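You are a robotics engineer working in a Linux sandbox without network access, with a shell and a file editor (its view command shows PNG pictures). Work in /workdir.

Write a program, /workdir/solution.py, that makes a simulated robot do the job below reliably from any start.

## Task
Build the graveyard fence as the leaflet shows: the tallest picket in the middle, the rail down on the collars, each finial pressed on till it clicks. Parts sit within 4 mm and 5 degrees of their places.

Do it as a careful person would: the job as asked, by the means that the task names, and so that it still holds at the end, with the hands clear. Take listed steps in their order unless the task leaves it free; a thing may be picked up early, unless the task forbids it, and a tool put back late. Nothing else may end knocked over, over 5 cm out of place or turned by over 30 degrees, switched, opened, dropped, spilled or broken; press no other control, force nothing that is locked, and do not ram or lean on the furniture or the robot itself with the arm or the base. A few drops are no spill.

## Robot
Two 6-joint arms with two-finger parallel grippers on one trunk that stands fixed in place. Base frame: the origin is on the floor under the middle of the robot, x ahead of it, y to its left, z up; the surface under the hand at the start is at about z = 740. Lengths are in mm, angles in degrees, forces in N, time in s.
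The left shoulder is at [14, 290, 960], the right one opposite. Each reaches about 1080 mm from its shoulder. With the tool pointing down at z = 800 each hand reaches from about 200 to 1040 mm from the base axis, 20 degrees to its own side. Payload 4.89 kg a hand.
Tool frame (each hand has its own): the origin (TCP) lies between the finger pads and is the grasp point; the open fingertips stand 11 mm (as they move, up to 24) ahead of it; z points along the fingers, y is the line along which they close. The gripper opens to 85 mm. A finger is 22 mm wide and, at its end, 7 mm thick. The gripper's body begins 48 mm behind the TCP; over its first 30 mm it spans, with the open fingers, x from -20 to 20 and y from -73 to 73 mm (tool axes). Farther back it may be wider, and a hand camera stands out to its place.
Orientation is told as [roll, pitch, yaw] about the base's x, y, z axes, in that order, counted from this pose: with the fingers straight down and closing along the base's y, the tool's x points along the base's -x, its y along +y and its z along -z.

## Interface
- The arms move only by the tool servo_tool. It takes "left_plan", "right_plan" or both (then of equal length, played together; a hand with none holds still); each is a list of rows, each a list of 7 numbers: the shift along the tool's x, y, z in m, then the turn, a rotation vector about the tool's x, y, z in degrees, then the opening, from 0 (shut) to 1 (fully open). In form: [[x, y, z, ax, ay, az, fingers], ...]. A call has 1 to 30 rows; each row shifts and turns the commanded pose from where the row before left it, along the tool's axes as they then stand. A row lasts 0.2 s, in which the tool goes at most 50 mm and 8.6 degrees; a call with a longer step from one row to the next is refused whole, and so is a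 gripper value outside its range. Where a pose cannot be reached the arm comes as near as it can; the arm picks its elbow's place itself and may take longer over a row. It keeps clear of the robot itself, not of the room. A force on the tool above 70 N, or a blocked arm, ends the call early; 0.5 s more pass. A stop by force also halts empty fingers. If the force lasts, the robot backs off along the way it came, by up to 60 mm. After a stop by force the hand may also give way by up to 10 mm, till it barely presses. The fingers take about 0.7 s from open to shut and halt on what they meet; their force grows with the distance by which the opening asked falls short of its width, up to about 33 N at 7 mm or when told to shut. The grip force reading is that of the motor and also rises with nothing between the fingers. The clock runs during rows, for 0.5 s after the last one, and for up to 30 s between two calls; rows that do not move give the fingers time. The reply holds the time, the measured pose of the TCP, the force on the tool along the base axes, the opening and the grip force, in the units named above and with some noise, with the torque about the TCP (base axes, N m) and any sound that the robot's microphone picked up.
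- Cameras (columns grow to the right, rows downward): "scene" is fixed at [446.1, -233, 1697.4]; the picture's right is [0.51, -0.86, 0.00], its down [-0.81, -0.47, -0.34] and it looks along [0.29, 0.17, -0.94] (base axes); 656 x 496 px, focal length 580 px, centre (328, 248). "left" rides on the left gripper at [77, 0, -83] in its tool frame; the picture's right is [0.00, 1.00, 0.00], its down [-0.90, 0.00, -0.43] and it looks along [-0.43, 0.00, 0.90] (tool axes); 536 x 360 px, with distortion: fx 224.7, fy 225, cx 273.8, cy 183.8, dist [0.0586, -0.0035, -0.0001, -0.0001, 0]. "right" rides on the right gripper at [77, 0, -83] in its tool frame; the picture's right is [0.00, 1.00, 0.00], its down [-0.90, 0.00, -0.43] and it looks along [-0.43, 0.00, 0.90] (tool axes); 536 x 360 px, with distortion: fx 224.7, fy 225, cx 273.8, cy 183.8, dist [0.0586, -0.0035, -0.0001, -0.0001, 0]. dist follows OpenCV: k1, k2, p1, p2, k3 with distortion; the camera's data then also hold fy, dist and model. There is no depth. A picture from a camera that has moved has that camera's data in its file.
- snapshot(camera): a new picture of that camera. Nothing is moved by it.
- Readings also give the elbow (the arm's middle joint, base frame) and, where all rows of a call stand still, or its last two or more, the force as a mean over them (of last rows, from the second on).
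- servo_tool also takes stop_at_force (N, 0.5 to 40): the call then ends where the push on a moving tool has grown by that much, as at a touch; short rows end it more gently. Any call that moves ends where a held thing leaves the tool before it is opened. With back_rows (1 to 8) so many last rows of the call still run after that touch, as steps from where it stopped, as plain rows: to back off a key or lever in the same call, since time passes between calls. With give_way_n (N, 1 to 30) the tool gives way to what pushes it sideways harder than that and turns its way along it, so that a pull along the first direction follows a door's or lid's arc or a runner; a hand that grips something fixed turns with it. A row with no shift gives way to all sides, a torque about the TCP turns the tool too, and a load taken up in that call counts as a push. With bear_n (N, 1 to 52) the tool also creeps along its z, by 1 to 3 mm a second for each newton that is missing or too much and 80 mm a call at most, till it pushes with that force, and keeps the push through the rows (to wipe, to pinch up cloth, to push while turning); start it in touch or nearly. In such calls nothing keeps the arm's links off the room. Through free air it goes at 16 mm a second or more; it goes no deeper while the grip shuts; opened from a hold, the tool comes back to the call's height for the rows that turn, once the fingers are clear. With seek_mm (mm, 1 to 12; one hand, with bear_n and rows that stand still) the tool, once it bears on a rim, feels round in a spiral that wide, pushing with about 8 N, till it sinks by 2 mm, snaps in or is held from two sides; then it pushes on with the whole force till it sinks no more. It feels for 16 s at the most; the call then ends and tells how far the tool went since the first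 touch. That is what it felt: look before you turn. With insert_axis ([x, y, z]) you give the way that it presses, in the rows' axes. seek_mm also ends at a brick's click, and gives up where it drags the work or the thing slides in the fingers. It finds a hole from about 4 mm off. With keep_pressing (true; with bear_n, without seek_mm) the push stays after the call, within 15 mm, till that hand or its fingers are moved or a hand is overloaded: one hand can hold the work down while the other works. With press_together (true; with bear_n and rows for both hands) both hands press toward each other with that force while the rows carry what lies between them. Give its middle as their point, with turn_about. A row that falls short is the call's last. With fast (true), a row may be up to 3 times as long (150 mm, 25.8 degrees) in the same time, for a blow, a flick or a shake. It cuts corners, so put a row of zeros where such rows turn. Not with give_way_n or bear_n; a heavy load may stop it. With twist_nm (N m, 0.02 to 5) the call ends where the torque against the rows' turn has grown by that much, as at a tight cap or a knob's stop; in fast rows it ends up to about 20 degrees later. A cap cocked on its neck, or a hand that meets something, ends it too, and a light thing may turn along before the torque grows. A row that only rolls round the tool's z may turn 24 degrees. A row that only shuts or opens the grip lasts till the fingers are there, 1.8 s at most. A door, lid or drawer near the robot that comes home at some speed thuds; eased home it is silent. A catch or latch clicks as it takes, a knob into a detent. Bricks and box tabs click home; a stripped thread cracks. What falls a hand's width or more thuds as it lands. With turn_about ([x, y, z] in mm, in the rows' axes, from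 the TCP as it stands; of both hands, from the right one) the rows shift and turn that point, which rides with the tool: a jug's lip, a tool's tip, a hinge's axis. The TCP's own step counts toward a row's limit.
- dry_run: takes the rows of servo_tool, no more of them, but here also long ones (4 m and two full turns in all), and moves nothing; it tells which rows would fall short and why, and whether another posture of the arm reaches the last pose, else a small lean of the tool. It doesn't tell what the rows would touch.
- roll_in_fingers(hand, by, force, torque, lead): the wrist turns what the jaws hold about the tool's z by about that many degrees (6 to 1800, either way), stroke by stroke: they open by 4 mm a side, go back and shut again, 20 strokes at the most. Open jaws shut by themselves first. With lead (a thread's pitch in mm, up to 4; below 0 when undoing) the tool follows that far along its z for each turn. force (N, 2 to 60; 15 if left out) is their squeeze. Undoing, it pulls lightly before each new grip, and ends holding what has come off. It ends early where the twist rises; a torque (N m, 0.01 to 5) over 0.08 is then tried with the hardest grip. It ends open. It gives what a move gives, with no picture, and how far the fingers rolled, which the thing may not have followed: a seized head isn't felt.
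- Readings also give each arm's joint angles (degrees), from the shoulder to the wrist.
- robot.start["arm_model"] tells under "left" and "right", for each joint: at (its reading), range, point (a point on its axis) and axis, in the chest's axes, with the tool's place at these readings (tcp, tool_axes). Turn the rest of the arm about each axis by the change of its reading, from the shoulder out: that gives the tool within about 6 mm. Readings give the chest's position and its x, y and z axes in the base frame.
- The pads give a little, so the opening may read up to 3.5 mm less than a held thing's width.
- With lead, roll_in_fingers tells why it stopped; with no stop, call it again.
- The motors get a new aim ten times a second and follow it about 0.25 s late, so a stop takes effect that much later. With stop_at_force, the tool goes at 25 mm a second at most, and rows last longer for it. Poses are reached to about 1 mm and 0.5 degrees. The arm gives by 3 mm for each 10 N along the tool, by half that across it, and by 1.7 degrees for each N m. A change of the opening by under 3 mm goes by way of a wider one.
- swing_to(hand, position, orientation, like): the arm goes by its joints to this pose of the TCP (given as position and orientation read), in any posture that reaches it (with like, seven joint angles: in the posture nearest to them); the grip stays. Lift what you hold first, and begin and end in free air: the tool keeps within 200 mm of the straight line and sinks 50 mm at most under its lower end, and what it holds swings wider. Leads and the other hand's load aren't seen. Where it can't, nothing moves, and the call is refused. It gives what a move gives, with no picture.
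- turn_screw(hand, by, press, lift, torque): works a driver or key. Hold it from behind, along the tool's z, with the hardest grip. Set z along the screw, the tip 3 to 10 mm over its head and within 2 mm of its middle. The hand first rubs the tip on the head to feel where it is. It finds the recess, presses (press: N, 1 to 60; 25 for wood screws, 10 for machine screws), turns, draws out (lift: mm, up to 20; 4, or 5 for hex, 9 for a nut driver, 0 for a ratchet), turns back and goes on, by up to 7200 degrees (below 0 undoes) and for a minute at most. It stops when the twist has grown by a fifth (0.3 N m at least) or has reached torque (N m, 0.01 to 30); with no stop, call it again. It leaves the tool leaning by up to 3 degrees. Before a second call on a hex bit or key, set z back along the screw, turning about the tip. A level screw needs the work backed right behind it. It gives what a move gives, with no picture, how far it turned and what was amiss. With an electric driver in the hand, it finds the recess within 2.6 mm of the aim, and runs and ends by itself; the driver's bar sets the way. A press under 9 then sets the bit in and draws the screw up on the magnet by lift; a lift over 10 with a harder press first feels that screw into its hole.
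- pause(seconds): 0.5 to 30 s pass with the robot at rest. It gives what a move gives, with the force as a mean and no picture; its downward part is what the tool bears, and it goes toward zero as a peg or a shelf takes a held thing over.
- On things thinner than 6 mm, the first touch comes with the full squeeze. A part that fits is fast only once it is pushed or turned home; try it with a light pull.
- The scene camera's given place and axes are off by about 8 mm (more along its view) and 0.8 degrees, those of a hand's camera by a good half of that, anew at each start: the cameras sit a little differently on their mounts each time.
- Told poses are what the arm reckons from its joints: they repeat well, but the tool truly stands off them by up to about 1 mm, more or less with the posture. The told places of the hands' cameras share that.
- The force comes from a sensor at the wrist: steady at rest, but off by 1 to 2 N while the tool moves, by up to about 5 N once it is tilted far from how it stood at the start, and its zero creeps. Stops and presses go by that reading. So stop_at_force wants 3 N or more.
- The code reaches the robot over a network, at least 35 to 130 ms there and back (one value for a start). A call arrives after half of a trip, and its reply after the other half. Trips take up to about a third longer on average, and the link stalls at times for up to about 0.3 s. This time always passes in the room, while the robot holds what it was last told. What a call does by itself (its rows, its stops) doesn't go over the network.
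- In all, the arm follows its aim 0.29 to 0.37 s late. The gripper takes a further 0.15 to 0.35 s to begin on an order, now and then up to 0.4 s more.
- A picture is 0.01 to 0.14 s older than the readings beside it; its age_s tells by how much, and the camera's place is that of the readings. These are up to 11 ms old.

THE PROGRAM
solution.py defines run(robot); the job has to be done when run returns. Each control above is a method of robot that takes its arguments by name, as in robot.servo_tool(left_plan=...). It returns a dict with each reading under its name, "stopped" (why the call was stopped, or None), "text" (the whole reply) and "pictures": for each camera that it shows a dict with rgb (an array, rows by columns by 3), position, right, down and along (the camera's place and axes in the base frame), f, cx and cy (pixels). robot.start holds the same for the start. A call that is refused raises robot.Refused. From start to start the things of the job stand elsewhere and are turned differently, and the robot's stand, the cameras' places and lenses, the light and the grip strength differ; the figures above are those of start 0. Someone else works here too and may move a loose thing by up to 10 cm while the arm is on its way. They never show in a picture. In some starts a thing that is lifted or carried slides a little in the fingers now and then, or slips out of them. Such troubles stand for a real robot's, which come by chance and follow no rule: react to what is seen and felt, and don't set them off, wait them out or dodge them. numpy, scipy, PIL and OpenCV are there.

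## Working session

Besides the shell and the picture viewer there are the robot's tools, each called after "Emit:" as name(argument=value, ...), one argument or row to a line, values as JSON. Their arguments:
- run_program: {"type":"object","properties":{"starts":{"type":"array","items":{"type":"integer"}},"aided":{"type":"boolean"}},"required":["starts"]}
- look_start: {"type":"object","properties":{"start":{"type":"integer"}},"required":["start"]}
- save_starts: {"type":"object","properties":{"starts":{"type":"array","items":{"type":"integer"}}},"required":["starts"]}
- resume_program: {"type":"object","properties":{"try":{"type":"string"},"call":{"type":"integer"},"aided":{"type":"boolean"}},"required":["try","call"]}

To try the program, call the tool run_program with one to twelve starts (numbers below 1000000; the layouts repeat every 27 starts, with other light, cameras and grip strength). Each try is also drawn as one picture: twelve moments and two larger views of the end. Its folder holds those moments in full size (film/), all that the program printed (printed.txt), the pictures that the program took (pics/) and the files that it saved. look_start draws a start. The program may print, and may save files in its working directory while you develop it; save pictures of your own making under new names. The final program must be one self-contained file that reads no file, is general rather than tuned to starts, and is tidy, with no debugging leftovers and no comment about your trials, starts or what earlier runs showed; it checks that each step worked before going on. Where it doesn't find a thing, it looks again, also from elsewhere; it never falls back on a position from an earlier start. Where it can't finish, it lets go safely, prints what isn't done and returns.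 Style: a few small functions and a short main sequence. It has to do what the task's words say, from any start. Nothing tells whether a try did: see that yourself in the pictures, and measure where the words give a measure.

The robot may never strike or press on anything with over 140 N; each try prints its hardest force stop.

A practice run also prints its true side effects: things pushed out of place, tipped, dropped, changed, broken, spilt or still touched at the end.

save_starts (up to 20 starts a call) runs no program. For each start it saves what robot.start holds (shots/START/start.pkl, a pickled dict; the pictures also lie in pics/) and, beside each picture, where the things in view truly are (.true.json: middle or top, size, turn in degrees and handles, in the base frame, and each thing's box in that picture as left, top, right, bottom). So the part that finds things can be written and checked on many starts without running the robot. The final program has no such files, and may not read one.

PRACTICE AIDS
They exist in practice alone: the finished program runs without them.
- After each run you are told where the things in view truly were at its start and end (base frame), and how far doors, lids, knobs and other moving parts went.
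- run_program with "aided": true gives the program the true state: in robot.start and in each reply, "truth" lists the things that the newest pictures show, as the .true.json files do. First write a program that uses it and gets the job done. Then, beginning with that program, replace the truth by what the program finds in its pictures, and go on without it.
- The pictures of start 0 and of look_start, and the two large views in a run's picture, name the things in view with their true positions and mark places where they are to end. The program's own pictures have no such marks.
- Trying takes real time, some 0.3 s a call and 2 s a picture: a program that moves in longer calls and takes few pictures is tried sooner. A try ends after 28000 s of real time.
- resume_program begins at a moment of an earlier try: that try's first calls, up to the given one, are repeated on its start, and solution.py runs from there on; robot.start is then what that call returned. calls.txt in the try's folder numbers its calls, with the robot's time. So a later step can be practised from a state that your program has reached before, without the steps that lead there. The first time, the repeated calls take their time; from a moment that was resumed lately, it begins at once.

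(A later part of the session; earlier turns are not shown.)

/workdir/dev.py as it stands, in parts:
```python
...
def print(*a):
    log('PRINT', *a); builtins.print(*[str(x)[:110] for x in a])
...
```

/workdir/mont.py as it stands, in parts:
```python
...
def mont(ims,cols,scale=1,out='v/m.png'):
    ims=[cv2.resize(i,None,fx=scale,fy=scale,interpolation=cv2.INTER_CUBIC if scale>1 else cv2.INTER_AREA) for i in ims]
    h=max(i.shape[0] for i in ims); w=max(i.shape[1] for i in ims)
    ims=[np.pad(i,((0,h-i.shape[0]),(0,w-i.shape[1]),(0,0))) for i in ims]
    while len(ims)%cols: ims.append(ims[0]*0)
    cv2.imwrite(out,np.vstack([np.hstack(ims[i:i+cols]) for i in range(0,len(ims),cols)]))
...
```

Emit:
run_program(
  starts=[1029,1030,1031,1032,1033,1034,1035,1036,1037,1038],
  aided=false,
)

```text
start 1029: the program ran to its end; ended at 604 s after 280 calls; force stops 0; side effects: none; picture: runs/031_start1029/film.png
truly, at the start (base frame, mm): fence sill middle [863.0, -146.0, 760.0], turned -81.0 degrees; short picket middle [630.0, 145.0, 765.0], turned -90.0 degrees; medium picket middle [643.0, 45.0, 765.0], turned -90.0 degrees; tall picket middle [655.0, 195.0, 765.0], turned -90.0 degrees; medium picket middle [643.0, 95.0, 765.0], turned -90.0 degrees; short picket middle [631.0, -5.0, 765.0], turned -90.0 degrees; fence rail middle [681.0, -226.0, 761.0], turned 100.0 degrees; finial middle [553.0, -77.0, 777.0], turned 10.0 degrees; finial middle [541.0, -359.0, 777.0], turned 18.0 degrees; finial middle [515.0, -292.0, 768.0], turned -47.0 degrees; finial middle [761.0, -54.0, 777.0], turned -89.0 degrees; finial middle [587.0, -251.0, 777.0], turned -100.0 degrees; orange t-shirt middle [702.0, -521.0, 793.0], its own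 corners (two of the hem, then the upper outer ends) [[822.0, -501.0, 795.0], [818.0, -566.0, 790.0], [731.0, -592.0, 791.0], [736.0, -450.0, 793.0]], the middle of its top edge [827.0, -522.0, 789.0], 27% lying open; folded orange t-shirt middle [711.0, -528.0, 771.0], turned -89.0 degrees; folded orange t-shirt middle [720.0, -523.0, 750.0], turned -91.0 degrees; blue jeans middle [720.0, 379.0, 804.0], its own corners (two of the hem, then the upper outer ends) [[676.0, 293.0, 807.0], [652.0, 316.0, 808.0], [815.0, 360.0, 812.0], [813.0, 347.0, 819.0]], the middle of its top edge [821.0, 469.0, 809.0], 25% lying open
truly, at the end (base frame, mm): fence sill middle [863.0, -146.0, 760.0], turned -81.0 degrees; short picket middle [842.0, -16.0, 832.0], turned -110.0 degrees; medium picket middle [853.0, -81.0, 844.0], turned -110.0 degrees; tall picket middle [862.0, -147.0, 857.0], turned -111.0 degrees; medium picket middle [873.0, -212.0, 844.0], turned -87.0 degrees; short picket middle [883.0, -277.0, 831.0], turned -51.0 degrees; fence rail middle [863.0, -147.0, 864.0], turned 99.0 degrees; finial middle [861.0, -147.0, 976.0], turned 19.0 degrees; finial middle [884.0, -276.0, 926.0], turned 34.0 degrees; finial middle [873.0, -211.0, 951.0], turned -19.0 degrees; finial middle [853.0, -81.0, 951.0], turned -85.0 degrees; finial middle [842.0, -16.0, 926.0], turned -74.0 degrees; parts board middle [654.0, -70.0, 752.0], turned -90.0 degrees; blue jeans middle [720.0, 379.0, 804.0], its own corners (two of the hem, then the upper outer ends) [[676.0, 293.0, 807.0], [652.0, 316.0, 808.0], [815.0, 360.0, 812.0], [813.0, 347.0, 819.0]], the middle of its top edge [821.0, 469.0, 809.0], 25% lying open
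Setback: stopped in row 13 (right hand): the held thing left the tool; the commanded pose is now the measured one
The fence is built.

start 1030: the program ran to its end; ended at 622 s after 284 calls; force stops 0; side effects: none; picture: runs/031_start1030/film.png
truly, at the start (base frame, mm): fence sill middle [761.0, -84.0, 760.0], turned -89.0 degrees; short picket middle [531.0, 95.0, 765.0], turned -90.0 degrees; medium picket middle [543.0, -5.0, 765.0], turned -90.0 degrees; tall picket middle [556.0, 145.0, 765.0], turned -90.0 degrees; medium picket middle [543.0, 45.0, 765.0], turned -90.0 degrees; short picket middle [531.0, -55.0, 765.0], turned -90.0 degrees; fence rail middle [619.0, -259.0, 764.0], turned -90.0 degrees; finial middle [464.0, -110.0, 777.0], turned 48.0 degrees; finial middle [684.0, -326.0, 768.0], turned 124.0 degrees; finial middle [562.0, -297.0, 777.0], turned -62.0 degrees; finial middle [434.0, -440.0, 768.0], turned -163.0 degrees; finial middle [488.0, -162.0, 777.0], turned 64.0 degrees; orange t-shirt middle [601.0, -572.0, 793.0], its own corners (two of the hem, then the upper outer ends) [[722.0, -551.0, 795.0], [718.0, -616.0, 790.0], [631.0, -643.0, 791.0], [636.0, -500.0, 793.0]], the middle of its top edge [727.0, -572.0, 789.0], 27% lying open; folded orange t-shirt middle [611.0, -578.0, 771.0], turned -89.0 degrees; folded orange t-shirt middle [619.0, -573.0, 750.0], turned -91.0 degrees; blue jeans middle [620.0, 328.0, 804.0], its own corners (two of the hem, then the upper outer ends) [[576.0, 243.0, 807.0], [552.0, 265.0, 808.0], [715.0, 310.0, 812.0], [713.0, 297.0, 819.0]], the middle of its top edge [721.0, 419.0, 809.0], 25% lying open
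truly, at the end (base frame, mm): fence sill middle [761.0, -84.0, 760.0], turned -89.0 degrees; short picket middle [763.0, -216.0, 831.0], turned -82.0 degrees; medium picket middle [762.0, -150.0, 844.0], turned -71.0 degrees; tall picket middle [761.0, -84.0, 856.0], turned -119.0 degrees; medium picket middle [759.0, -18.0, 844.0], turned -94.0 degrees; short picket middle [758.0, 48.0, 831.0], turned -82.0 degrees; fence rail middle [760.0, -83.0, 864.0], turned -89.0 degrees; finial middle [759.0, -18.0, 951.0], turned -4.0 degrees; finial middle [763.0, -216.0, 926.0], turned 132.0 degrees; finial middle [758.0, 48.0, 926.0], turned -41.0 degrees; finial middle [762.0, -150.0, 951.0], turned -48.0 degrees; finial middle [761.0, -84.0, 976.0], turned 45.0 degrees; parts board middle [554.0, -120.0, 752.0], turned -90.0 degrees; blue jeans middle [620.0, 328.0, 804.0], its own corners (two of the hem, then the upper outer ends) [[576.0, 243.0, 807.0], [552.0, 265.0, 808.0], [715.0, 310.0, 812.0], [713.0, 297.0, 819.0]], the middle of its top edge [721.0, 419.0, 809.0], 25% lying open; leaflet middle [926.0, -169.0, 873.0], turned -89.0 degrees; folded blue jeans middle [611.0, 329.0, 779.0], turned -89.0 degrees
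Setback: stopped in row 12 (left hand): the held thing left the tool; the commanded pose is now the measured one
The fence is built.

start 1031: the program ran to its end; ended at 699 s after 320 calls; force stops 0; side effects: none; picture: runs/031_start1031/film.png
truly, at the start (base frame, mm): fence sill middle [814.0, 119.0, 760.0], turned 87.0 degrees; short picket middle [581.0, 195.0, 765.0], turned -90.0 degrees; medium picket middle [593.0, 95.0, 765.0], turned -90.0 degrees; tall picket middle [606.0, 245.0, 765.0], turned -90.0 degrees; medium picket middle [593.0, 145.0, 765.0], turned -90.0 degrees; short picket middle [581.0, 45.0, 765.0], turned -90.0 degrees; fence rail middle [669.0, -159.0, 764.0], turned -90.0 degrees; finial middle [461.0, -76.0, 768.0], turned -169.0 degrees; finial middle [814.0, -165.0, 768.0], turned -174.0 degrees; finial middle [779.0, -85.0, 752.0], turned -62.0 degrees; finial middle [508.0, -222.0, 777.0], turned 45.0 degrees; finial middle [578.0, -54.0, 777.0], turned 93.0 degrees; blue jeans middle [670.0, 428.0, 804.0], its own corners (two of the hem, then the upper outer ends) [[626.0, 343.0, 807.0], [602.0, 365.0, 808.0], [765.0, 410.0, 812.0], [763.0, 397.0, 819.0]], the middle of its top edge [771.0, 519.0, 809.0], 25% lying open; parts board middle [604.0, -20.0, 752.0], turned -90.0 degrees; folded blue jeans middle [661.0, 429.0, 779.0], turned -89.0 degrees; folded blue jeans middle [667.0, 439.0, 753.0], turned -91.0 degrees
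truly, at the end (base frame, mm): fence sill middle [814.0, 119.0, 760.0], turned 87.0 degrees; short picket middle [808.0, -13.0, 831.0], turned -98.0 degrees; medium picket middle [817.0, 185.0, 844.0], turned -87.0 degrees; tall picket middle [814.0, 119.0, 857.0], turned -86.0 degrees; medium picket middle [811.0, 53.0, 844.0], turned -99.0 degrees; short picket middle [820.0, 251.0, 831.0], turned -86.0 degrees; fence rail middle [814.0, 119.0, 864.0], turned -93.0 degrees; finial middle [820.0, 251.0, 926.0], turned -141.0 degrees; finial middle [817.0, 185.0, 951.0], turned -157.0 degrees; finial middle [811.0, 53.0, 951.0], turned -122.0 degrees; finial middle [808.0, -13.0, 926.0], turned 63.0 degrees; finial middle [813.0, 119.0, 976.0], turned 134.0 degrees; orange t-shirt middle [651.0, -472.0, 793.0], its own corners (two of the hem, then the upper outer ends) [[772.0, -451.0, 795.0], [768.0, -516.0, 790.0], [681.0, -543.0, 791.0], [686.0, -400.0, 793.0]], the middle of its top edge [777.0, -472.0, 789.0], 27% lying open; blue jeans middle [670.0, 428.0, 804.0], its own corners (two of the hem, then the upper outer ends) [[626.0, 343.0, 807.0], [602.0, 365.0, 808.0], [765.0, 410.0, 812.0], [763.0, 397.0, 819.0]], the middle of its top edge [771.0, 519.0, 809.0], 25% lying open; parts board middle [604.0, -20.0, 752.0], turned -90.0 degrees; folded blue jeans middle [661.0, 429.0, 779.0], turned -89.0 degrees
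Setback: stopped in row 10 (left hand): the held thing left the tool; the commanded pose is now the measured one
The fence is built.

start 1032: the program ran to its end; ended at 631 s after 286 calls; force stops 0; side effects: none; picture: runs/031_start1032/film.png
truly, at the start (base frame, mm): fence sill middle [768.0, -271.0, 760.0], turned -86.0 degrees; short picket middle [541.0, 65.0, 765.0], turned -91.0 degrees; medium picket middle [552.0, -35.0, 765.0], turned -91.0 degrees; tall picket middle [567.0, 114.0, 765.0], turned -91.0 degrees; medium picket middle [553.0, 15.0, 765.0], turned -91.0 degrees; short picket middle [539.0, -85.0, 765.0], turned -91.0 degrees; fence rail middle [623.0, -291.0, 764.0], turned -91.0 degrees; finial middle [448.0, -190.0, 777.0], turned 27.0 degrees; finial middle [486.0, -307.0, 777.0], turned 41.0 degrees; finial middle [666.0, -279.0, 777.0], turned -179.0 degrees; finial middle [510.0, -399.0, 777.0], turned 27.0 degrees; finial middle [439.0, -565.0, 768.0], turned -155.0 degrees; orange t-shirt middle [602.0, -621.0, 793.0], its own corners (two of the hem, then the upper outer ends) [[722.0, -601.0, 795.0], [718.0, -666.0, 790.0], [631.0, -692.0, 791.0], [636.0, -550.0, 793.0]], the middle of its top edge [727.0, -622.0, 789.0], 27% lying open; folded orange t-shirt middle [611.0, -628.0, 771.0], turned -89.0 degrees; folded orange t-shirt middle [620.0, -623.0, 750.0], turned -91.0 degrees; blue jeans middle [620.0, 279.0, 804.0], its own corners (two of the hem, then the upper outer ends) [[576.0, 193.0, 807.0], [552.0, 216.0, 808.0], [715.0, 260.0, 812.0], [713.0, 247.0, 819.0]], the middle of its top edge [721.0, 369.0, 809.0], 25% lying open
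truly, at the end (base frame, mm): fence sill middle [768.0, -271.0, 760.0], turned -86.0 degrees; short picket middle [759.0, -139.0, 831.0], turned -79.0 degrees; medium picket middle [772.0, -337.0, 844.0], turned -92.0 degrees; tall picket middle [769.0, -271.0, 856.0], turned -128.0 degrees; medium picket middle [764.0, -205.0, 844.0], turned -129.0 degrees; short picket middle [777.0, -403.0, 831.0], turned -81.0 degrees; fence rail middle [768.0, -271.0, 864.0], turned -86.0 degrees; finial middle [773.0, -337.0, 951.0], turned 36.0 degrees; finial middle [764.0, -205.0, 951.0], turned 87.0 degrees; finial middle [759.0, -139.0, 926.0], turned -157.0 degrees; finial middle [777.0, -403.0, 926.0], turned 62.0 degrees; finial middle [769.0, -271.0, 976.0], turned -133.0 degrees; parts board middle [561.0, -151.0, 752.0], turned -91.0 degrees; blue jeans middle [620.0, 279.0, 804.0], its own corners (two of the hem, then the upper outer ends) [[576.0, 193.0, 807.0], [552.0, 216.0, 808.0], [715.0, 260.0, 812.0], [713.0, 247.0, 819.0]], the middle of its top edge [721.0, 369.0, 809.0], 25% lying open; orange t-shirt middle [602.0, -621.0, 793.0], its own corners (two of the hem, then the upper outer ends) [[722.0, -601.0, 795.0], [718.0, -666.0, 790.0], [631.0, -692.0, 791.0], [636.0, -550.0, 793.0]], the middle of its top edge [727.0, -622.0, 789.0], 27% lying open
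Setback: the finial is no longer where it was
Setback: the finial is no longer where it was
The fence is built.

start 1033: the program ran to its end; ended at 510 s after 249 calls; force stops 0; side effects: none; picture: runs/031_start1033/film.png
truly, at the start (base frame, mm): fence sill middle [814.0, -183.0, 760.0], turned 87.0 degrees; short picket middle [581.0, 45.0, 765.0], turned -90.0 degrees; medium picket middle [593.0, -55.0, 765.0], turned -90.0 degrees; tall picket middle [606.0, 95.0, 765.0], turned -90.0 degrees; medium picket middle [593.0, -5.0, 765.0], turned -90.0 degrees; short picket middle [581.0, -105.0, 765.0], turned -90.0 degrees; fence rail middle [669.0, -309.0, 764.0], turned -90.0 degrees; finial middle [535.0, -254.0, 777.0], turned 92.0 degrees; finial middle [623.0, -418.0, 777.0], turned -173.0 degrees; finial middle [460.0, -221.0, 768.0], turned -139.0 degrees; finial middle [469.0, -394.0, 768.0], turned 171.0 degrees; finial middle [527.0, -465.0, 777.0], turned -176.0 degrees; blue jeans middle [670.0, 278.0, 804.0], its own corners (two of the hem, then the upper outer ends) [[626.0, 193.0, 807.0], [602.0, 215.0, 808.0], [765.0, 260.0, 812.0], [763.0, 247.0, 819.0]], the middle of its top edge [771.0, 369.0, 809.0], 25% lying open; folded blue jeans middle [661.0, 279.0, 779.0], turned -89.0 degrees; folded blue jeans middle [667.0, 289.0, 753.0], turned -91.0 degrees; orange t-shirt middle [651.0, -622.0, 793.0], its own corners (two of the hem, then the upper outer ends) [[772.0, -601.0, 795.0], [768.0, -666.0, 790.0], [681.0, -693.0, 791.0], [686.0, -550.0, 793.0]], the middle of its top edge [777.0, -622.0, 789.0], 27% lying open
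truly, at the end (base frame, mm): fence sill middle [814.0, -183.0, 760.0], turned 87.0 degrees; short picket middle [806.0, -315.0, 831.0], turned -89.0 degrees; medium picket middle [809.0, -249.0, 844.0], turned -98.0 degrees; tall picket middle [813.0, -183.0, 857.0], turned -122.0 degrees; medium picket middle [817.0, -118.0, 844.0], turned -111.0 degrees; short picket middle [821.0, -52.0, 831.0], turned -86.0 degrees; fence rail middle [813.0, -184.0, 864.0], turned 87.0 degrees; finial middle [806.0, -315.0, 926.0], turned 96.0 degrees; finial middle [821.0, -52.0, 926.0], turned -143.0 degrees; finial middle [810.0, -249.0, 951.0], turned -99.0 degrees; finial middle [813.0, -183.0, 976.0], turned -125.0 degrees; finial middle [817.0, -118.0, 951.0], turned -112.0 degrees; parts board middle [604.0, -170.0, 752.0], turned -90.0 degrees
The fence is built.

start 1034: the program ran to its end; ended at 523 s after 245 calls; force stops 0; side effects: none; picture: runs/031_start1034/film.png
truly, at the start (base frame, mm): fence sill middle [737.0, -64.0, 760.0], turned -89.0 degrees; short picket middle [530.0, 145.0, 765.0], turned -90.0 degrees; medium picket middle [543.0, 45.0, 765.0], turned -90.0 degrees; tall picket middle [555.0, 195.0, 765.0], turned -90.0 degrees; medium picket middle [543.0, 95.0, 765.0], turned -90.0 degrees; short picket middle [531.0, -5.0, 765.0], turned -90.0 degrees; fence rail middle [619.0, -209.0, 764.0], turned -90.0 degrees; finial middle [418.0, -161.0, 768.0], turned 27.0 degrees; finial middle [528.0, -82.0, 777.0], turned -56.0 degrees; finial middle [499.0, -324.0, 777.0], turned 55.0 degrees; finial middle [447.0, -229.0, 777.0], turned -157.0 degrees; finial middle [545.0, -333.0, 777.0], turned 171.0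 degrees; orange t-shirt middle [602.0, -521.0, 793.0], its own corners (two of the hem, then the upper outer ends) [[722.0, -501.0, 795.0], [718.0, -566.0, 790.0], [631.0, -592.0, 791.0], [636.0, -450.0, 793.0]], the middle of its top edge [727.0, -522.0, 789.0], 27% lying open; folded orange t-shirt middle [611.0, -528.0, 771.0], turned -89.0 degrees; folded orange t-shirt middle [620.0, -523.0, 750.0], turned -91.0 degrees; blue jeans middle [620.0, 379.0, 804.0], its own corners (two of the hem, then the upper outer ends) [[576.0, 293.0, 807.0], [552.0, 316.0, 808.0], [715.0, 360.0, 812.0], [713.0, 347.0, 819.0]], the middle of its top edge [721.0, 469.0, 809.0], 25% lying open
truly, at the end (base frame, mm): fence sill middle [737.0, -64.0, 760.0], turned -89.0 degrees; short picket middle [739.0, -196.0, 831.0], turned -94.0 degrees; medium picket middle [738.0, -130.0, 844.0], turned -94.0 degrees; tall picket middle [737.0, -64.0, 856.0], turned -119.0 degrees; medium picket middle [735.0, 2.0, 844.0], turned -108.0 degrees; short picket middle [735.0, 68.0, 831.0], turned -82.0 degrees; fence rail middle [737.0, -64.0, 864.0], turned -89.0 degrees; finial middle [738.0, -130.0, 951.0], turned 71.0 degrees; finial middle [734.0, 68.0, 926.0], turned -59.0 degrees; finial middle [735.0, 2.0, 951.0], turned 112.0 degrees; finial middle [737.0, -64.0, 976.0], turned -101.0 degrees; finial middle [739.0, -196.0, 926.0], turned -158.0 degrees; parts board middle [554.0, -70.0, 752.0], turned -90.0 degrees; blue jeans middle [620.0, 379.0, 804.0], its own corners (two of the hem, then the upper outer ends) [[576.0, 293.0, 807.0], [552.0, 316.0, 808.0], [715.0, 360.0, 812.0], [713.0, 347.0, 819.0]], the middle of its top edge [721.0, 469.0, 809.0], 25% lying open; folded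 blue jeans middle [611.0, 379.0, 779.0], turned -89.0 degrees; folded blue jeans middle [617.0, 389.0, 753.0], turned -91.0 degrees
The fence is built.

start 1035: the program ran to its end; ended at 501 s after 251 calls; force stops 0; side effects: none; picture: runs/031_start1035/film.png
truly, at the start (base frame, mm): fence sill middle [760.0, -54.0, 760.0], turned -90.0 degrees; short picket middle [530.0, 145.0, 765.0], turned -90.0 degrees; medium picket middle [543.0, 45.0, 765.0], turned -90.0 degrees; tall picket middle [555.0, 195.0, 765.0], turned -90.0 degrees; medium picket middle [543.0, 95.0, 765.0], turned -90.0 degrees; short picket middle [531.0, -5.0, 765.0], turned -90.0 degrees; fence rail middle [619.0, -209.0, 764.0], turned -90.0 degrees; finial middle [480.0, -317.0, 777.0], turned 93.0 degrees; finial middle [539.0, -263.0, 777.0], turned 90.0 degrees; finial middle [410.0, -187.0, 768.0], turned 141.0 degrees; finial middle [463.0, -146.0, 777.0], turned 75.0 degrees; finial middle [412.0, -21.0, 768.0], turned 108.0 degrees; blue jeans middle [620.0, 379.0, 804.0], its own corners (two of the hem, then the upper outer ends) [[576.0, 293.0, 807.0], [552.0, 316.0, 808.0], [715.0, 360.0, 812.0], [713.0, 347.0, 819.0]], the middle of its top edge [721.0, 469.0, 809.0], 25% lying open; folded blue jeans middle [611.0, 379.0, 779.0], turned -89.0 degrees; orange t-shirt middle [602.0, -521.0, 793.0], its own corners (two of the hem, then the upper outer ends) [[722.0, -501.0, 795.0], [718.0, -566.0, 790.0], [631.0, -592.0, 791.0], [636.0, -450.0, 793.0]], the middle of its top edge [727.0, -522.0, 789.0], 27% lying open; folded orange t-shirt middle [611.0, -528.0, 771.0], turned -89.0 degrees
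truly, at the end (base frame, mm): fence sill middle [760.0, -54.0, 760.0], turned -90.0 degrees; short picket middle [759.0, -186.0, 831.0], turned -95.0 degrees; medium picket middle [760.0, 12.0, 844.0], turned -108.0 degrees; tall picket middle [759.0, -54.0, 856.0], turned -120.0 degrees; medium picket middle [759.0, -120.0, 844.0], turned -97.0 degrees; short picket middle [761.0, 78.0, 831.0], turned -84.0 degrees; fence rail middle [759.0, -54.0, 864.0], turned -90.0 degrees; finial middle [759.0, -120.0, 951.0], turned 161.0 degrees; finial middle [761.0, 78.0, 926.0], turned 108.0 degrees; finial middle [760.0, -54.0, 976.0], turned 171.0 degrees; finial middle [759.0, -186.0, 926.0], turned 93.0 degrees; finial middle [760.0, 12.0, 951.0], turned 91.0 degrees; parts board middle [554.0, -70.0, 752.0], turned -90.0 degrees; blue jeans middle [620.0, 379.0, 804.0], its own corners (two of the hem, then the upper outer ends) [[576.0, 293.0, 807.0], [552.0, 316.0, 808.0], [715.0, 360.0, 812.0], [713.0, 347.0, 819.0]], the middle of its top edge [721.0, 469.0, 809.0], 25% lying open; folded blue jeans middle [611.0, 379.0, 779.0], turned -89.0 degrees; folded blue jeans middle [617.0, 389.0, 753.0], turned -91.0 degrees
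The fence is built.

start 1036: the program ran to its end; ended at 539 s after 250 calls; force stops 0; side effects: none; picture: runs/031_start1036/film.png
truly, at the start (base frame, mm): fence sill middle [866.0, -290.0, 760.0], turned -87.0 degrees; short picket middle [653.0, 68.0, 765.0], turned -90.0 degrees; medium picket middle [665.0, -32.0, 765.0], turned -90.0 degrees; tall picket middle [677.0, 118.0, 765.0], turned -90.0 degrees; medium picket middle [665.0, 18.0, 765.0], turned -90.0 degrees; short picket middle [653.0, -82.0, 765.0], turned -90.0 degrees; fence rail middle [748.0, -300.0, 764.0], turned -87.0 degrees; finial middle [671.0, -237.0, 777.0], turned -21.0 degrees; finial middle [531.0, -183.0, 768.0], turned 86.0 degrees; finial middle [662.0, -172.0, 777.0], turned -16.0 degrees; finial middle [631.0, -418.0, 777.0], turned -73.0 degrees; finial middle [540.0, -566.0, 768.0], turned -19.0 degrees; blue jeans middle [720.0, 279.0, 804.0], its own corners (two of the hem, then the upper outer ends) [[676.0, 193.0, 807.0], [652.0, 216.0, 808.0], [815.0, 260.0, 812.0], [813.0, 247.0, 819.0]], the middle of its top edge [821.0, 369.0, 809.0], 25% lying open; parts board middle [676.0, -147.0, 752.0], turned -90.0 degrees; folded blue jeans middle [711.0, 279.0, 779.0], turned -89.0 degrees; orange t-shirt middle [702.0, -621.0, 793.0], its own corners (two of the hem, then the upper outer ends) [[822.0, -601.0, 795.0], [818.0, -666.0, 790.0], [731.0, -692.0, 791.0], [736.0, -550.0, 793.0]], the middle of its top edge [827.0, -622.0, 789.0], 27% lying open
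truly, at the end (base frame, mm): fence sill middle [866.0, -290.0, 760.0], turned -87.0 degrees; short picket middle [861.0, -158.0, 831.0], turned -116.0 degrees; medium picket middle [869.0, -355.0, 844.0], turned -92.0 degrees; tall picket middle [867.0, -290.0, 857.0], turned -129.0 degrees; medium picket middle [863.0, -224.0, 844.0], turned -129.0 degrees; short picket middle [872.0, -421.0, 831.0], turned -69.0 degrees; fence rail middle [867.0, -290.0, 864.0], turned 92.0 degrees; finial middle [863.0, -224.0, 951.0], turned -11.0 degrees; finial middle [869.0, -355.0, 951.0], turned 59.0 degrees; finial middle [867.0, -290.0, 976.0], turned -31.0 degrees; finial middle [861.0, -158.0, 926.0], turned -39.0 degrees; finial middle [872.0, -421.0, 926.0], turned 1.0 degrees; parts board middle [676.0, -147.0, 752.0], turned -90.0 degrees; orange t-shirt middle [702.0, -621.0, 793.0], its own corners (two of the hem, then the upper outer ends) [[822.0, -601.0, 795.0], [818.0, -666.0, 790.0], [731.0, -692.0, 791.0], [736.0, -550.0, 793.0]], the middle of its top edge [827.0, -622.0, 789.0], 27% lying open
The fence is built.

start 1037: the program ran to its end; ended at 505 s after 246 calls; force stops 0; side effects: none; picture: runs/031_start1037/film.png
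truly, at the start (base frame, mm): fence sill middle [885.0, -93.0, 760.0], turned 92.0 degrees; short picket middle [664.0, 205.0, 765.0], turned -93.0 degrees; medium picket middle [671.0, 104.0, 765.0], turned -93.0 degrees; tall picket middle [691.0, 253.0, 765.0], turned -93.0 degrees; medium picket middle [674.0, 154.0, 765.0], turned -93.0 degrees; short picket middle [656.0, 55.0, 765.0], turned -93.0 degrees; fence rail middle [734.0, -153.0, 764.0], turned -93.0 degrees; finial middle [594.0, -140.0, 777.0], turned 165.0 degrees; finial middle [524.0, -125.0, 768.0], turned 159.0 degrees; finial middle [665.0, -25.0, 777.0], turned 31.0 degrees; finial middle [513.0, -48.0, 768.0], turned -179.0 degrees; finial middle [656.0, -227.0, 777.0], turned -135.0 degrees; orange t-shirt middle [701.0, -472.0, 793.0], its own corners (two of the hem, then the upper outer ends) [[822.0, -451.0, 795.0], [818.0, -516.0, 790.0], [731.0, -543.0, 791.0], [736.0, -400.0, 793.0]], the middle of its top edge [827.0, -472.0, 789.0], 27% lying open; blue jeans middle [720.0, 428.0, 804.0], its own corners (two of the hem, then the upper outer ends) [[676.0, 343.0, 807.0], [652.0, 365.0, 808.0], [815.0, 410.0, 812.0], [813.0, 397.0, 819.0]], the middle of its top edge [821.0, 519.0, 809.0], 25% lying open; folded orange t-shirt middle [711.0, -478.0, 771.0], turned -89.0 degrees; folded blue jeans middle [711.0, 429.0, 779.0], turned -89.0 degrees
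truly, at the end (base frame, mm): fence sill middle [885.0, -93.0, 760.0], turned 92.0 degrees; short picket middle [889.0, -225.0, 831.0], turned -93.0 degrees; medium picket middle [882.0, -27.0, 844.0], turned -106.0 degrees; tall picket middle [885.0, -93.0, 856.0], turned -117.0 degrees; medium picket middle [887.0, -159.0, 844.0], turned -80.0 degrees; short picket middle [880.0, 39.0, 831.0], turned -104.0 degrees; fence rail middle [884.0, -94.0, 864.0], turned -88.0 degrees; finial middle [889.0, -225.0, 926.0], turned 163.0 degrees; finial middle [882.0, -27.0, 951.0], turned 156.0 degrees; finial middle [885.0, -93.0, 976.0], turned 28.0 degrees; finial middle [887.0, -159.0, 951.0], turned 180.0 degrees; finial middle [880.0, 39.0, 926.0], turned -114.0 degrees; parts board middle [676.0, -11.0, 752.0], turned -93.0 degrees; blue jeans middle [720.0, 428.0, 804.0], its own corners (two of the hem, then the upper outer ends) [[676.0, 343.0, 807.0], [652.0, 365.0, 808.0], [815.0, 410.0, 812.0], [813.0, 397.0, 819.0]], the middle of its top edge [821.0, 519.0, 809.0], 25% lying open; leaflet middle [1065.0, -66.0, 873.0], turned -90.0 degrees; folded blue jeans middle [711.0, 429.0, 779.0], turned -89.0 degrees
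The fence is built.

start 1038: the program ran to its end; ended at 532 s after 245 calls; force stops 0; side effects: none; picture: runs/031_start1038/film.png
truly, at the start (base frame, mm): fence sill middle [788.0, -236.0, 760.0], turned -87.0 degrees; short picket middle [568.0, 122.0, 765.0], turned -89.0 degrees; medium picket middle [582.0, 22.0, 765.0], turned -89.0 degrees; tall picket middle [592.0, 172.0, 765.0], turned -89.0 degrees; medium picket middle [581.0, 72.0, 765.0], turned -89.0 degrees; short picket middle [570.0, -28.0, 765.0], turned -89.0 degrees; fence rail middle [669.0, -262.0, 764.0], turned 81.0 degrees; finial middle [593.0, -142.0, 777.0], turned -94.0 degrees; finial middle [541.0, -110.0, 777.0], turned 72.0 degrees; finial middle [538.0, -392.0, 777.0], turned -153.0 degrees; finial middle [507.0, -264.0, 777.0], turned -89.0 degrees; finial middle [485.0, -158.0, 777.0], turned -150.0 degrees; blue jeans middle [670.0, 329.0, 804.0], its own corners (two of the hem, then the upper outer ends) [[626.0, 243.0, 807.0], [602.0, 266.0, 808.0], [765.0, 310.0, 812.0], [763.0, 297.0, 819.0]], the middle of its top edge [771.0, 419.0, 809.0], 25% lying open; parts board middle [594.0, -93.0, 752.0], turned -89.0 degrees; folded blue jeans middle [661.0, 329.0, 779.0], turned -89.0 degrees; orange t-shirt middle [652.0, -571.0, 793.0], its own corners (two of the hem, then the upper outer ends) [[772.0, -551.0, 795.0], [768.0, -616.0, 790.0], [681.0, -642.0, 791.0], [686.0, -500.0, 793.0]], the middle of its top edge [777.0, -572.0, 789.0], 27% lying open
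truly, at the end (base frame, mm): fence sill middle [788.0, -236.0, 760.0], turned -87.0 degrees; short picket middle [783.0, -104.0, 831.0], turned -118.0 degrees; medium picket middle [791.0, -301.0, 844.0], turned -92.0 degrees; tall picket middle [788.0, -235.0, 857.0], turned -129.0 degrees; medium picket middle [785.0, -170.0, 844.0], turned -116.0 degrees; short picket middle [794.0, -368.0, 831.0], turned -93.0 degrees; fence rail middle [788.0, -235.0, 864.0], turned 92.0 degrees; finial middle [785.0, -170.0, 951.0], turned -84.0 degrees; finial middle [794.0, -368.0, 926.0], turned 45.0 degrees; finial middle [791.0, -301.0, 951.0], turned -120.0 degrees; finial middle [789.0, -235.0, 976.0], turned -55.0 degrees; finial middle [783.0, -104.0, 926.0], turned -140.0 degrees; parts board middle [594.0, -93.0, 752.0], turned -89.0 degrees; orange t-shirt middle [652.0, -571.0, 793.0], its own corners (two of the hem, then the upper outer ends) [[772.0, -551.0, 795.0], [768.0, -616.0, 790.0], [681.0, -642.0, 791.0], [686.0, -500.0, 793.0]], the middle of its top edge [777.0, -572.0, 789.0], 27% lying open; blue jeans middle [670.0, 329.0, 804.0], its own corners (two of the hem, then the upper outer ends) [[626.0, 243.0, 807.0], [602.0, 266.0, 808.0], [765.0, 310.0, 812.0], [763.0, 297.0, 819.0]], the middle of its top edge [771.0, 419.0, 809.0], 25% lying open
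The fence is built.
```

```bash
cd /workdir; cmp solution.py final_v2.py && echo same; ls runs/031_start1032 runs/031_start1032/film; cat mont.py; for s in 1029 1030 1031; do echo == $s; grep -n -i "left the tool" runs/031_start$s/calls.txt | cut -c1-260; done; head -c 900 runs/031_start1032/calls.txt
```

```text
same
runs/031_start1032:
calls.txt
film
film.png
pics
printed.txt
solution.py

runs/031_start1032/film:
00_0s.png
01_24s.png
02_53s.png
03_90s.png
04_153s.png
05_193s.png
06_227s.png
07_285s.png
08_353s.png
09_437s.png
10_515s.png
11_631s.png
import sys,cv2,pickle,numpy as np
def load(f):
    if f.endswith('.pkl'): return pickle.load(open(f,'rb'))['pic']['rgb'][:,:,::-1].copy()
    return cv2.imread(f)
def mont(ims,cols,scale=1,out='v/m.png'):
    ims=[cv2.resize(i,None,fx=scale,fy=scale,interpolation=cv2.INTER_CUBIC if scale>1 else cv2.INTER_AREA) for i in ims]
    h=max(i.shape[0] for i in ims); w=max(i.shape[1] for i in ims)
    ims=[np.pad(i,((0,h-i.shape[0]),(0,w-i.shape[1]),(0,0))) for i in ims]
    while len(ims)%cols: ims.append(ims[0]*0)
    cv2.imwrite(out,np.vstack([np.hstack(ims[i:i+cols]) for i in range(0,len(ims),cols)]))
if __name__=='__main__':
    mont([load(f) for f in sys.argv[3:]],int(sys.argv[1]),float(sys.argv[2]))
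== 1029
== 1030
== 1031
1 3.0 s servo_tool
2 6.0 s servo_tool
3 6.1 s snapshot
4 9.6 s servo_tool
5 9.7 s snapshot
6 13.3 s servo_tool
7 13.4 s snapshot
8 18.5 s servo_tool
9 23.7 s servo_tool
10 23.8 s snapshot
11 27.4 s servo_tool
12 27.5 s snapshot
13 31.0 s servo_tool
14 31.1 s snapshot
15 34.7 s servo_tool
16 34.8 s snapshot
17 46.9 s servo_tool
18 53.3 s servo_tool
19 53.4 s snapshot
20 57.5 s servo_tool
21 57.6 s snapshot
22 61.6 s servo_tool
23 61.7 s snapshot
24 65.8 s servo_tool
25 65.9 s snapshot
26 73.4 s servo_tool
27 78.0 s servo_tool
28 78.1 s snapshot
29 82.2 s servo_tool
30 82.2 s snapshot
31 86.3 s servo_tool
32 86.4 s snapshot
33 90.5 s servo_tool
34 90.6 s snapshot
35 95.0 s servo_tool
36 95.1 s snapshot
37 120.7 s servo_tool
38 120.8 s snapshot
39 125.8 s servo_tool
40 125.9 s snapshot
41 133.8 s servo_tool
42 139.2 s servo_tool
43 139.3 s snapshot
44 144.3 s servo_tool
45 144.4 s snapshot
```

View /workdir/runs/031_start1032/film.png

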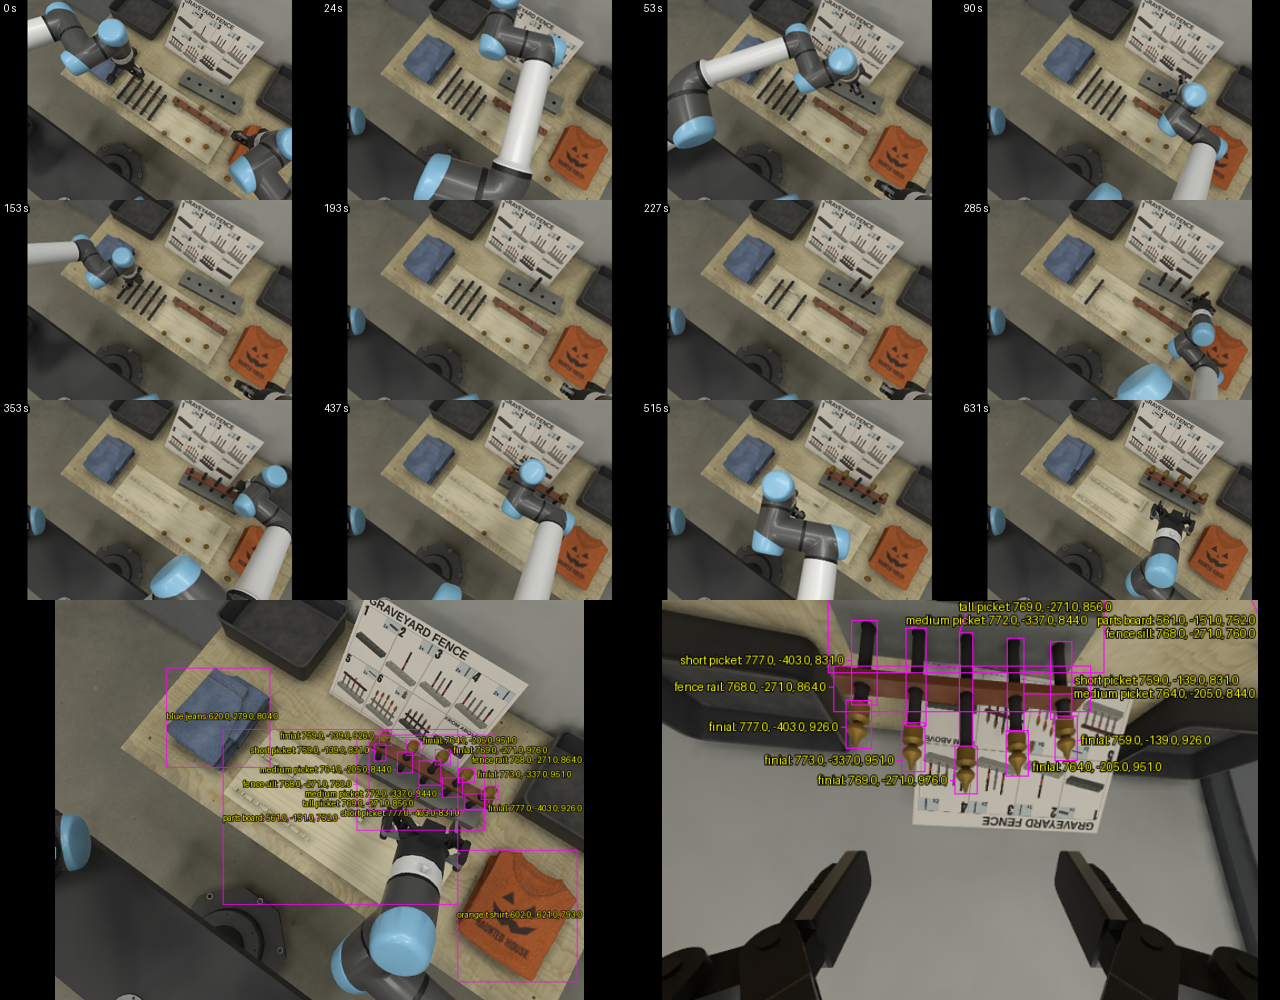

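```bash
cd /workdir; cat > t41.py <<'E'
import numpy as np
# end truth of run 031 as reported: sill (x,y,turn), pickets, rail (x,y,z,turn), finials
D={
1029:((863,-146,-81),[('s',842,-16,832),('m',853,-81,844),('t',862,-147,857),('m',873,-212,844),('s',883,-277,831)],(863,-147,864,99),[(861,-147,976),(884,-276,926),(873,-211,951),(853,-81,951),(842,-16,926)]),
1030:((761,-84,-89),[('s',763,-216,831),('m',762,-150,844),('t',761,-84,856),('m',759,-18,844),('s',758,48,831)],(760,-83,864,-89),[(759,-18,951),(763,-216,926),(758,48,926),(762,-150,951),(761,-84,976)]),
1031:((814,119,87),[('s',808,-13,831),('m',817,185,844),('t',814,119,857),('m',811,53,844),('s',820,251,831)],(814,119,864,-93),[(820,251,926),(817,185,951),(811,53,951),(808,-13,926),(813,119,976)]),
1032:((768,-271,-86),[('s',759,-139,831),('m',772,-337,844),('t',769,-271,856),('m',764,-205,844),('s',777,-403,831)],(768,-271,864,-86),[(773,-337,951),(764,-205,951),(759,-139,926),(777,-403,926),(769,-271,976)]),
1033:((814,-183,87),[('s',806,-315,831),('m',809,-249,844),('t',813,-183,857),('m',817,-118,844),('s',821,-52,831)],(813,-184,864,87),[(806,-315,926),(821,-52,926),(810,-249,951),(813,-183,976),(817,-118,951)]),
1034:((737,-64,-89),[('s',739,-196,831),('m',738,-130,844),('t',737,-64,856),('m',735,2,844),('s',735,68,831)],(737,-64,864,-89),[(738,-130,951),(734,68,926),(735,2,951),(737,-64,976),(739,-196,926)]),
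1035:((760,-54,-90),[('s',759,-186,831),('m',760,12,844),('t',759,-54,856),('m',759,-120,844),('s',761,78,831)],(759,-54,864,-90),[(759,-120,951),(761,78,926),(760,-54,976),(759,-186,926),(760,12,951)]),
1036:((866,-290,-87),[('s',861,-158,831),('m',869,-355,844),('t',867,-290,857),('m',863,-224,844),('s',872,-421,831)],(867,-290,864,92),[(863,-224,951),(869,-355,951),(867,-290,976),(861,-158,926),(872,-421,926)]),
1037:((885,-93,92),[('s',889,-225,831),('m',882,-27,844),('t',885,-93,856),('m',887,-159,844),('s',880,39,831)],(884,-94,864,-88),[(889,-225,926),(882,-27,951),(885,-93,976),(887,-159,951),(880,39,926)]),
1038:((788,-236,-87),[('s',783,-104,831),('m',791,-301,844),('t',788,-235,857),('m',785,-170,844),('s',794,-368,831)],(788,-235,864,92),[(785,-170,951),(794,-368,926),(791,-301,951),(789,-235,976),(783,-104,926)])}
PZ={0:856,1:843.5,2:831}; FZ={0:976,1:951,2:926}; K='tms'
for s,(sill,P,R,F) in D.items():
    u=np.array([np.cos(np.radians(sill[2])),np.sin(np.radians(sill[2]))]); c=np.array(sill[:2])
    def off(p,Z):
        h=int(round((np.array(p[:2])-c)@u/66)); return h,np.linalg.norm(np.r_[np.array(p[:2])-c-66*h*u,p[2]-Z[abs(h)]])
    p=[off(q[1:],PZ) for q in P]; f=[off(q,FZ) for q in F]
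    order=all(K[abs(h)]==q[0] for (h,_),q in zip(p,P)) and sorted(h for h,_ in p)==sorted(h for h,_ in f)==[-2,-1,0,1,2]
    print(s,'order',order,'picket %.1f finial %.1f rail %.1f mm, rail turn %d'%(max(e for _,e in p),max(e for _,e in f),np.linalg.norm(np.r_[np.array(R[:2])-c,R[2]-864]),(R[3]-sill[2]+90)%180-90))
E
python3 t41.py
ls runs/031_start1032/pics | grep png | tr '\n' ' ' | cut -c1-2500; echo; for s in 1029 1030 1031 1032; do echo == $s; cat runs/031_start$s/printed.txt; awk '{t=$2; if (t-p>10.5) printf "%s@%s(+%.0f) ", $1,t,t-p; p=t}' runs/031_start$s/calls.txt; echo; done
python3 - <<'E'
import cv2,numpy as np
ims=[cv2.resize(cv2.imread(f'/workdir/runs/031_start{s}/film.png')[600:,640:],None,fx=.62,fy=.62,interpolation=cv2.INTER_AREA) for s in (1029,1030,1031,1033,1034,1035,1036,1037,1038)]
cv2.imwrite('/workdir/v/ends031.png',np.vstack([np.hstack(ims[i:i+3]) for i in (0,3,6)]))
E
```

```text
1029 order True picket 1.7 finial 2.2 rail 1.0 mm, rail turn 0
1030 order True picket 1.0 finial 0.8 rail 1.4 mm, rail turn 0
1031 order True picket 1.0 finial 1.0 rail 0.0 mm, rail turn 0
1032 order True picket 1.0 finial 1.0 rail 0.0 mm, rail turn 0
1033 order True picket 1.6 finial 1.1 rail 1.4 mm, rail turn 0
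1034 order True picket 1.0 finial 0.8 rail 0.0 mm, rail turn 0
1035 order True picket 1.1 finial 1.0 rail 1.0 mm, rail turn 0
1036 order True picket 1.9 finial 1.9 rail 1.0 mm, rail turn -1
1037 order True picket 0.9 finial 0.7 rail 1.4 mm, rail turn 0
1038 order True picket 1.9 finial 1.9 rail 1.0 mm, rail turn -1
000_left.png 000_right.png 000_scene.png 004_left.png 006_left.png 009_left.png 014_right.png 016_right.png 019_right.png 021_right.png 026_left.png 028_left.png 031_left.png 033_left.png 037_right.png 040_right.png 042_right.png 045_right.png 047_right.png 050_right.png 052_right.png 056_left.png 059_left.png 061_left.png 065_left.png 069_left.png 074_left.png 076_left.png 082_left.png 087_right.png 090_right.png 095_right.png 097_right.png 103_right.png 107_left.png 110_left.png 116_left.png 118_left.png 124_left.png 128_right.png 131_right.png 135_right.png 138_right.png 144_right.png 146_right.png 150_right.png 154_right.png 156_right.png 163_right.png 166_right.png 170_right.png 175_right.png 177_right.png 183_right.png 186_right.png 189_right.png 195_right.png 197_right.png 202_right.png 205_right.png 208_right.png 213_right.png 215_right.png 221_right.png 223_right.png 226_right.png 231_right.png 233_right.png 239_right.png 241_right.png 244_right.png 248_right.png 251_right.png 256_right.png 258_right.png 262_left.png 265_left.png 267_left.png 271_right.png 273_right.png 275_right.png 278_right.png 280_right.png 283_right.png 287_left.png 289_left.png 291_left.png 295_right.png 297_right.png 300_right.png 302_right.png 304_right.png 307_right.png 311_right.png 315_right.png 317_right.png 323_right.png 326_right.png 

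== 1029
Setback: stopped in row 13 (right hand): the held thing left the tool; the commanded pose is now the measured one
The fence is built.
17@45.9(+12) 37@125.0(+32) 241@524.7(+12) 243@544.4(+20) 
== 1030
Setback: stopped in row 12 (left hand): the held thing left the tool; the commanded pose is now the measured one
The fence is built.
37@121.9(+31) 225@503.4(+12) 227@523.3(+20) 
== 1031
Setback: stopped in row 10 (left hand): the held thing left the tool; the commanded pose is now the measured one
The fence is built.
17@46.3(+11) 38@125.4(+26) 204@471.6(+12) 207@501.4(+25) 
== 1032
Setback: the finial is no longer where it was
Setback: the finial is no longer where it was
The fence is built.
17@46.9(+12) 37@120.7(+26) 242@527.5(+13) 
```

View /workdir/v/ends031.png

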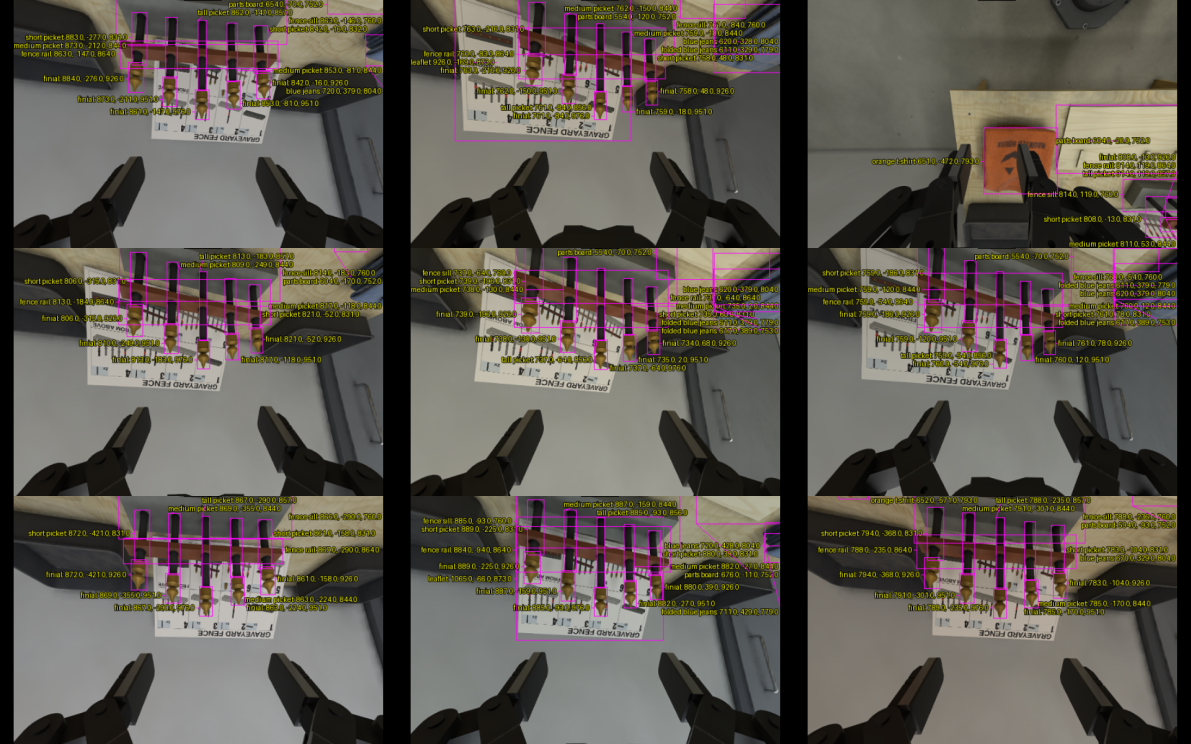

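```bash
cd /workdir; python3 - <<'E'
import glob,os,cv2,numpy as np
from mont import mont
def pics(s): return sorted(glob.glob(f'runs/031_start{s}/pics/*.png'))
def lab(f):
    i=cv2.imread(f); cv2.putText(i,f.split('start')[1][:4]+' '+os.path.basename(f)[:-4],(6,24),0,0.8,(0,255,255),2); return i
ims=[]
for s in (1029,1030,1031):
    p=pics(s)[3:]; side=['L' if 'left' in f else 'R' for f in p]
    k=[i for i in range(15,len(p)-6) if ''.join(side[i:i+7])=='LLLRRRR' and int(os.path.basename(p[i+2])[:3])-int(os.path.basename(p[i])[:3])<7]
    print(s,[os.path.basename(p[i]) for i in k])
    i=k[-1]; ims+=[lab(f) for f in p[i-3:i]]
ims+=[lab(f'runs/031_start1032/pics/{n}_right.png') for n in (256,258,283,307,311,315)]
mont(ims,3,0.75)
E
```

```text
1029 ['261_left.png']
1030 ['244_left.png']
1031 ['222_left.png']
```

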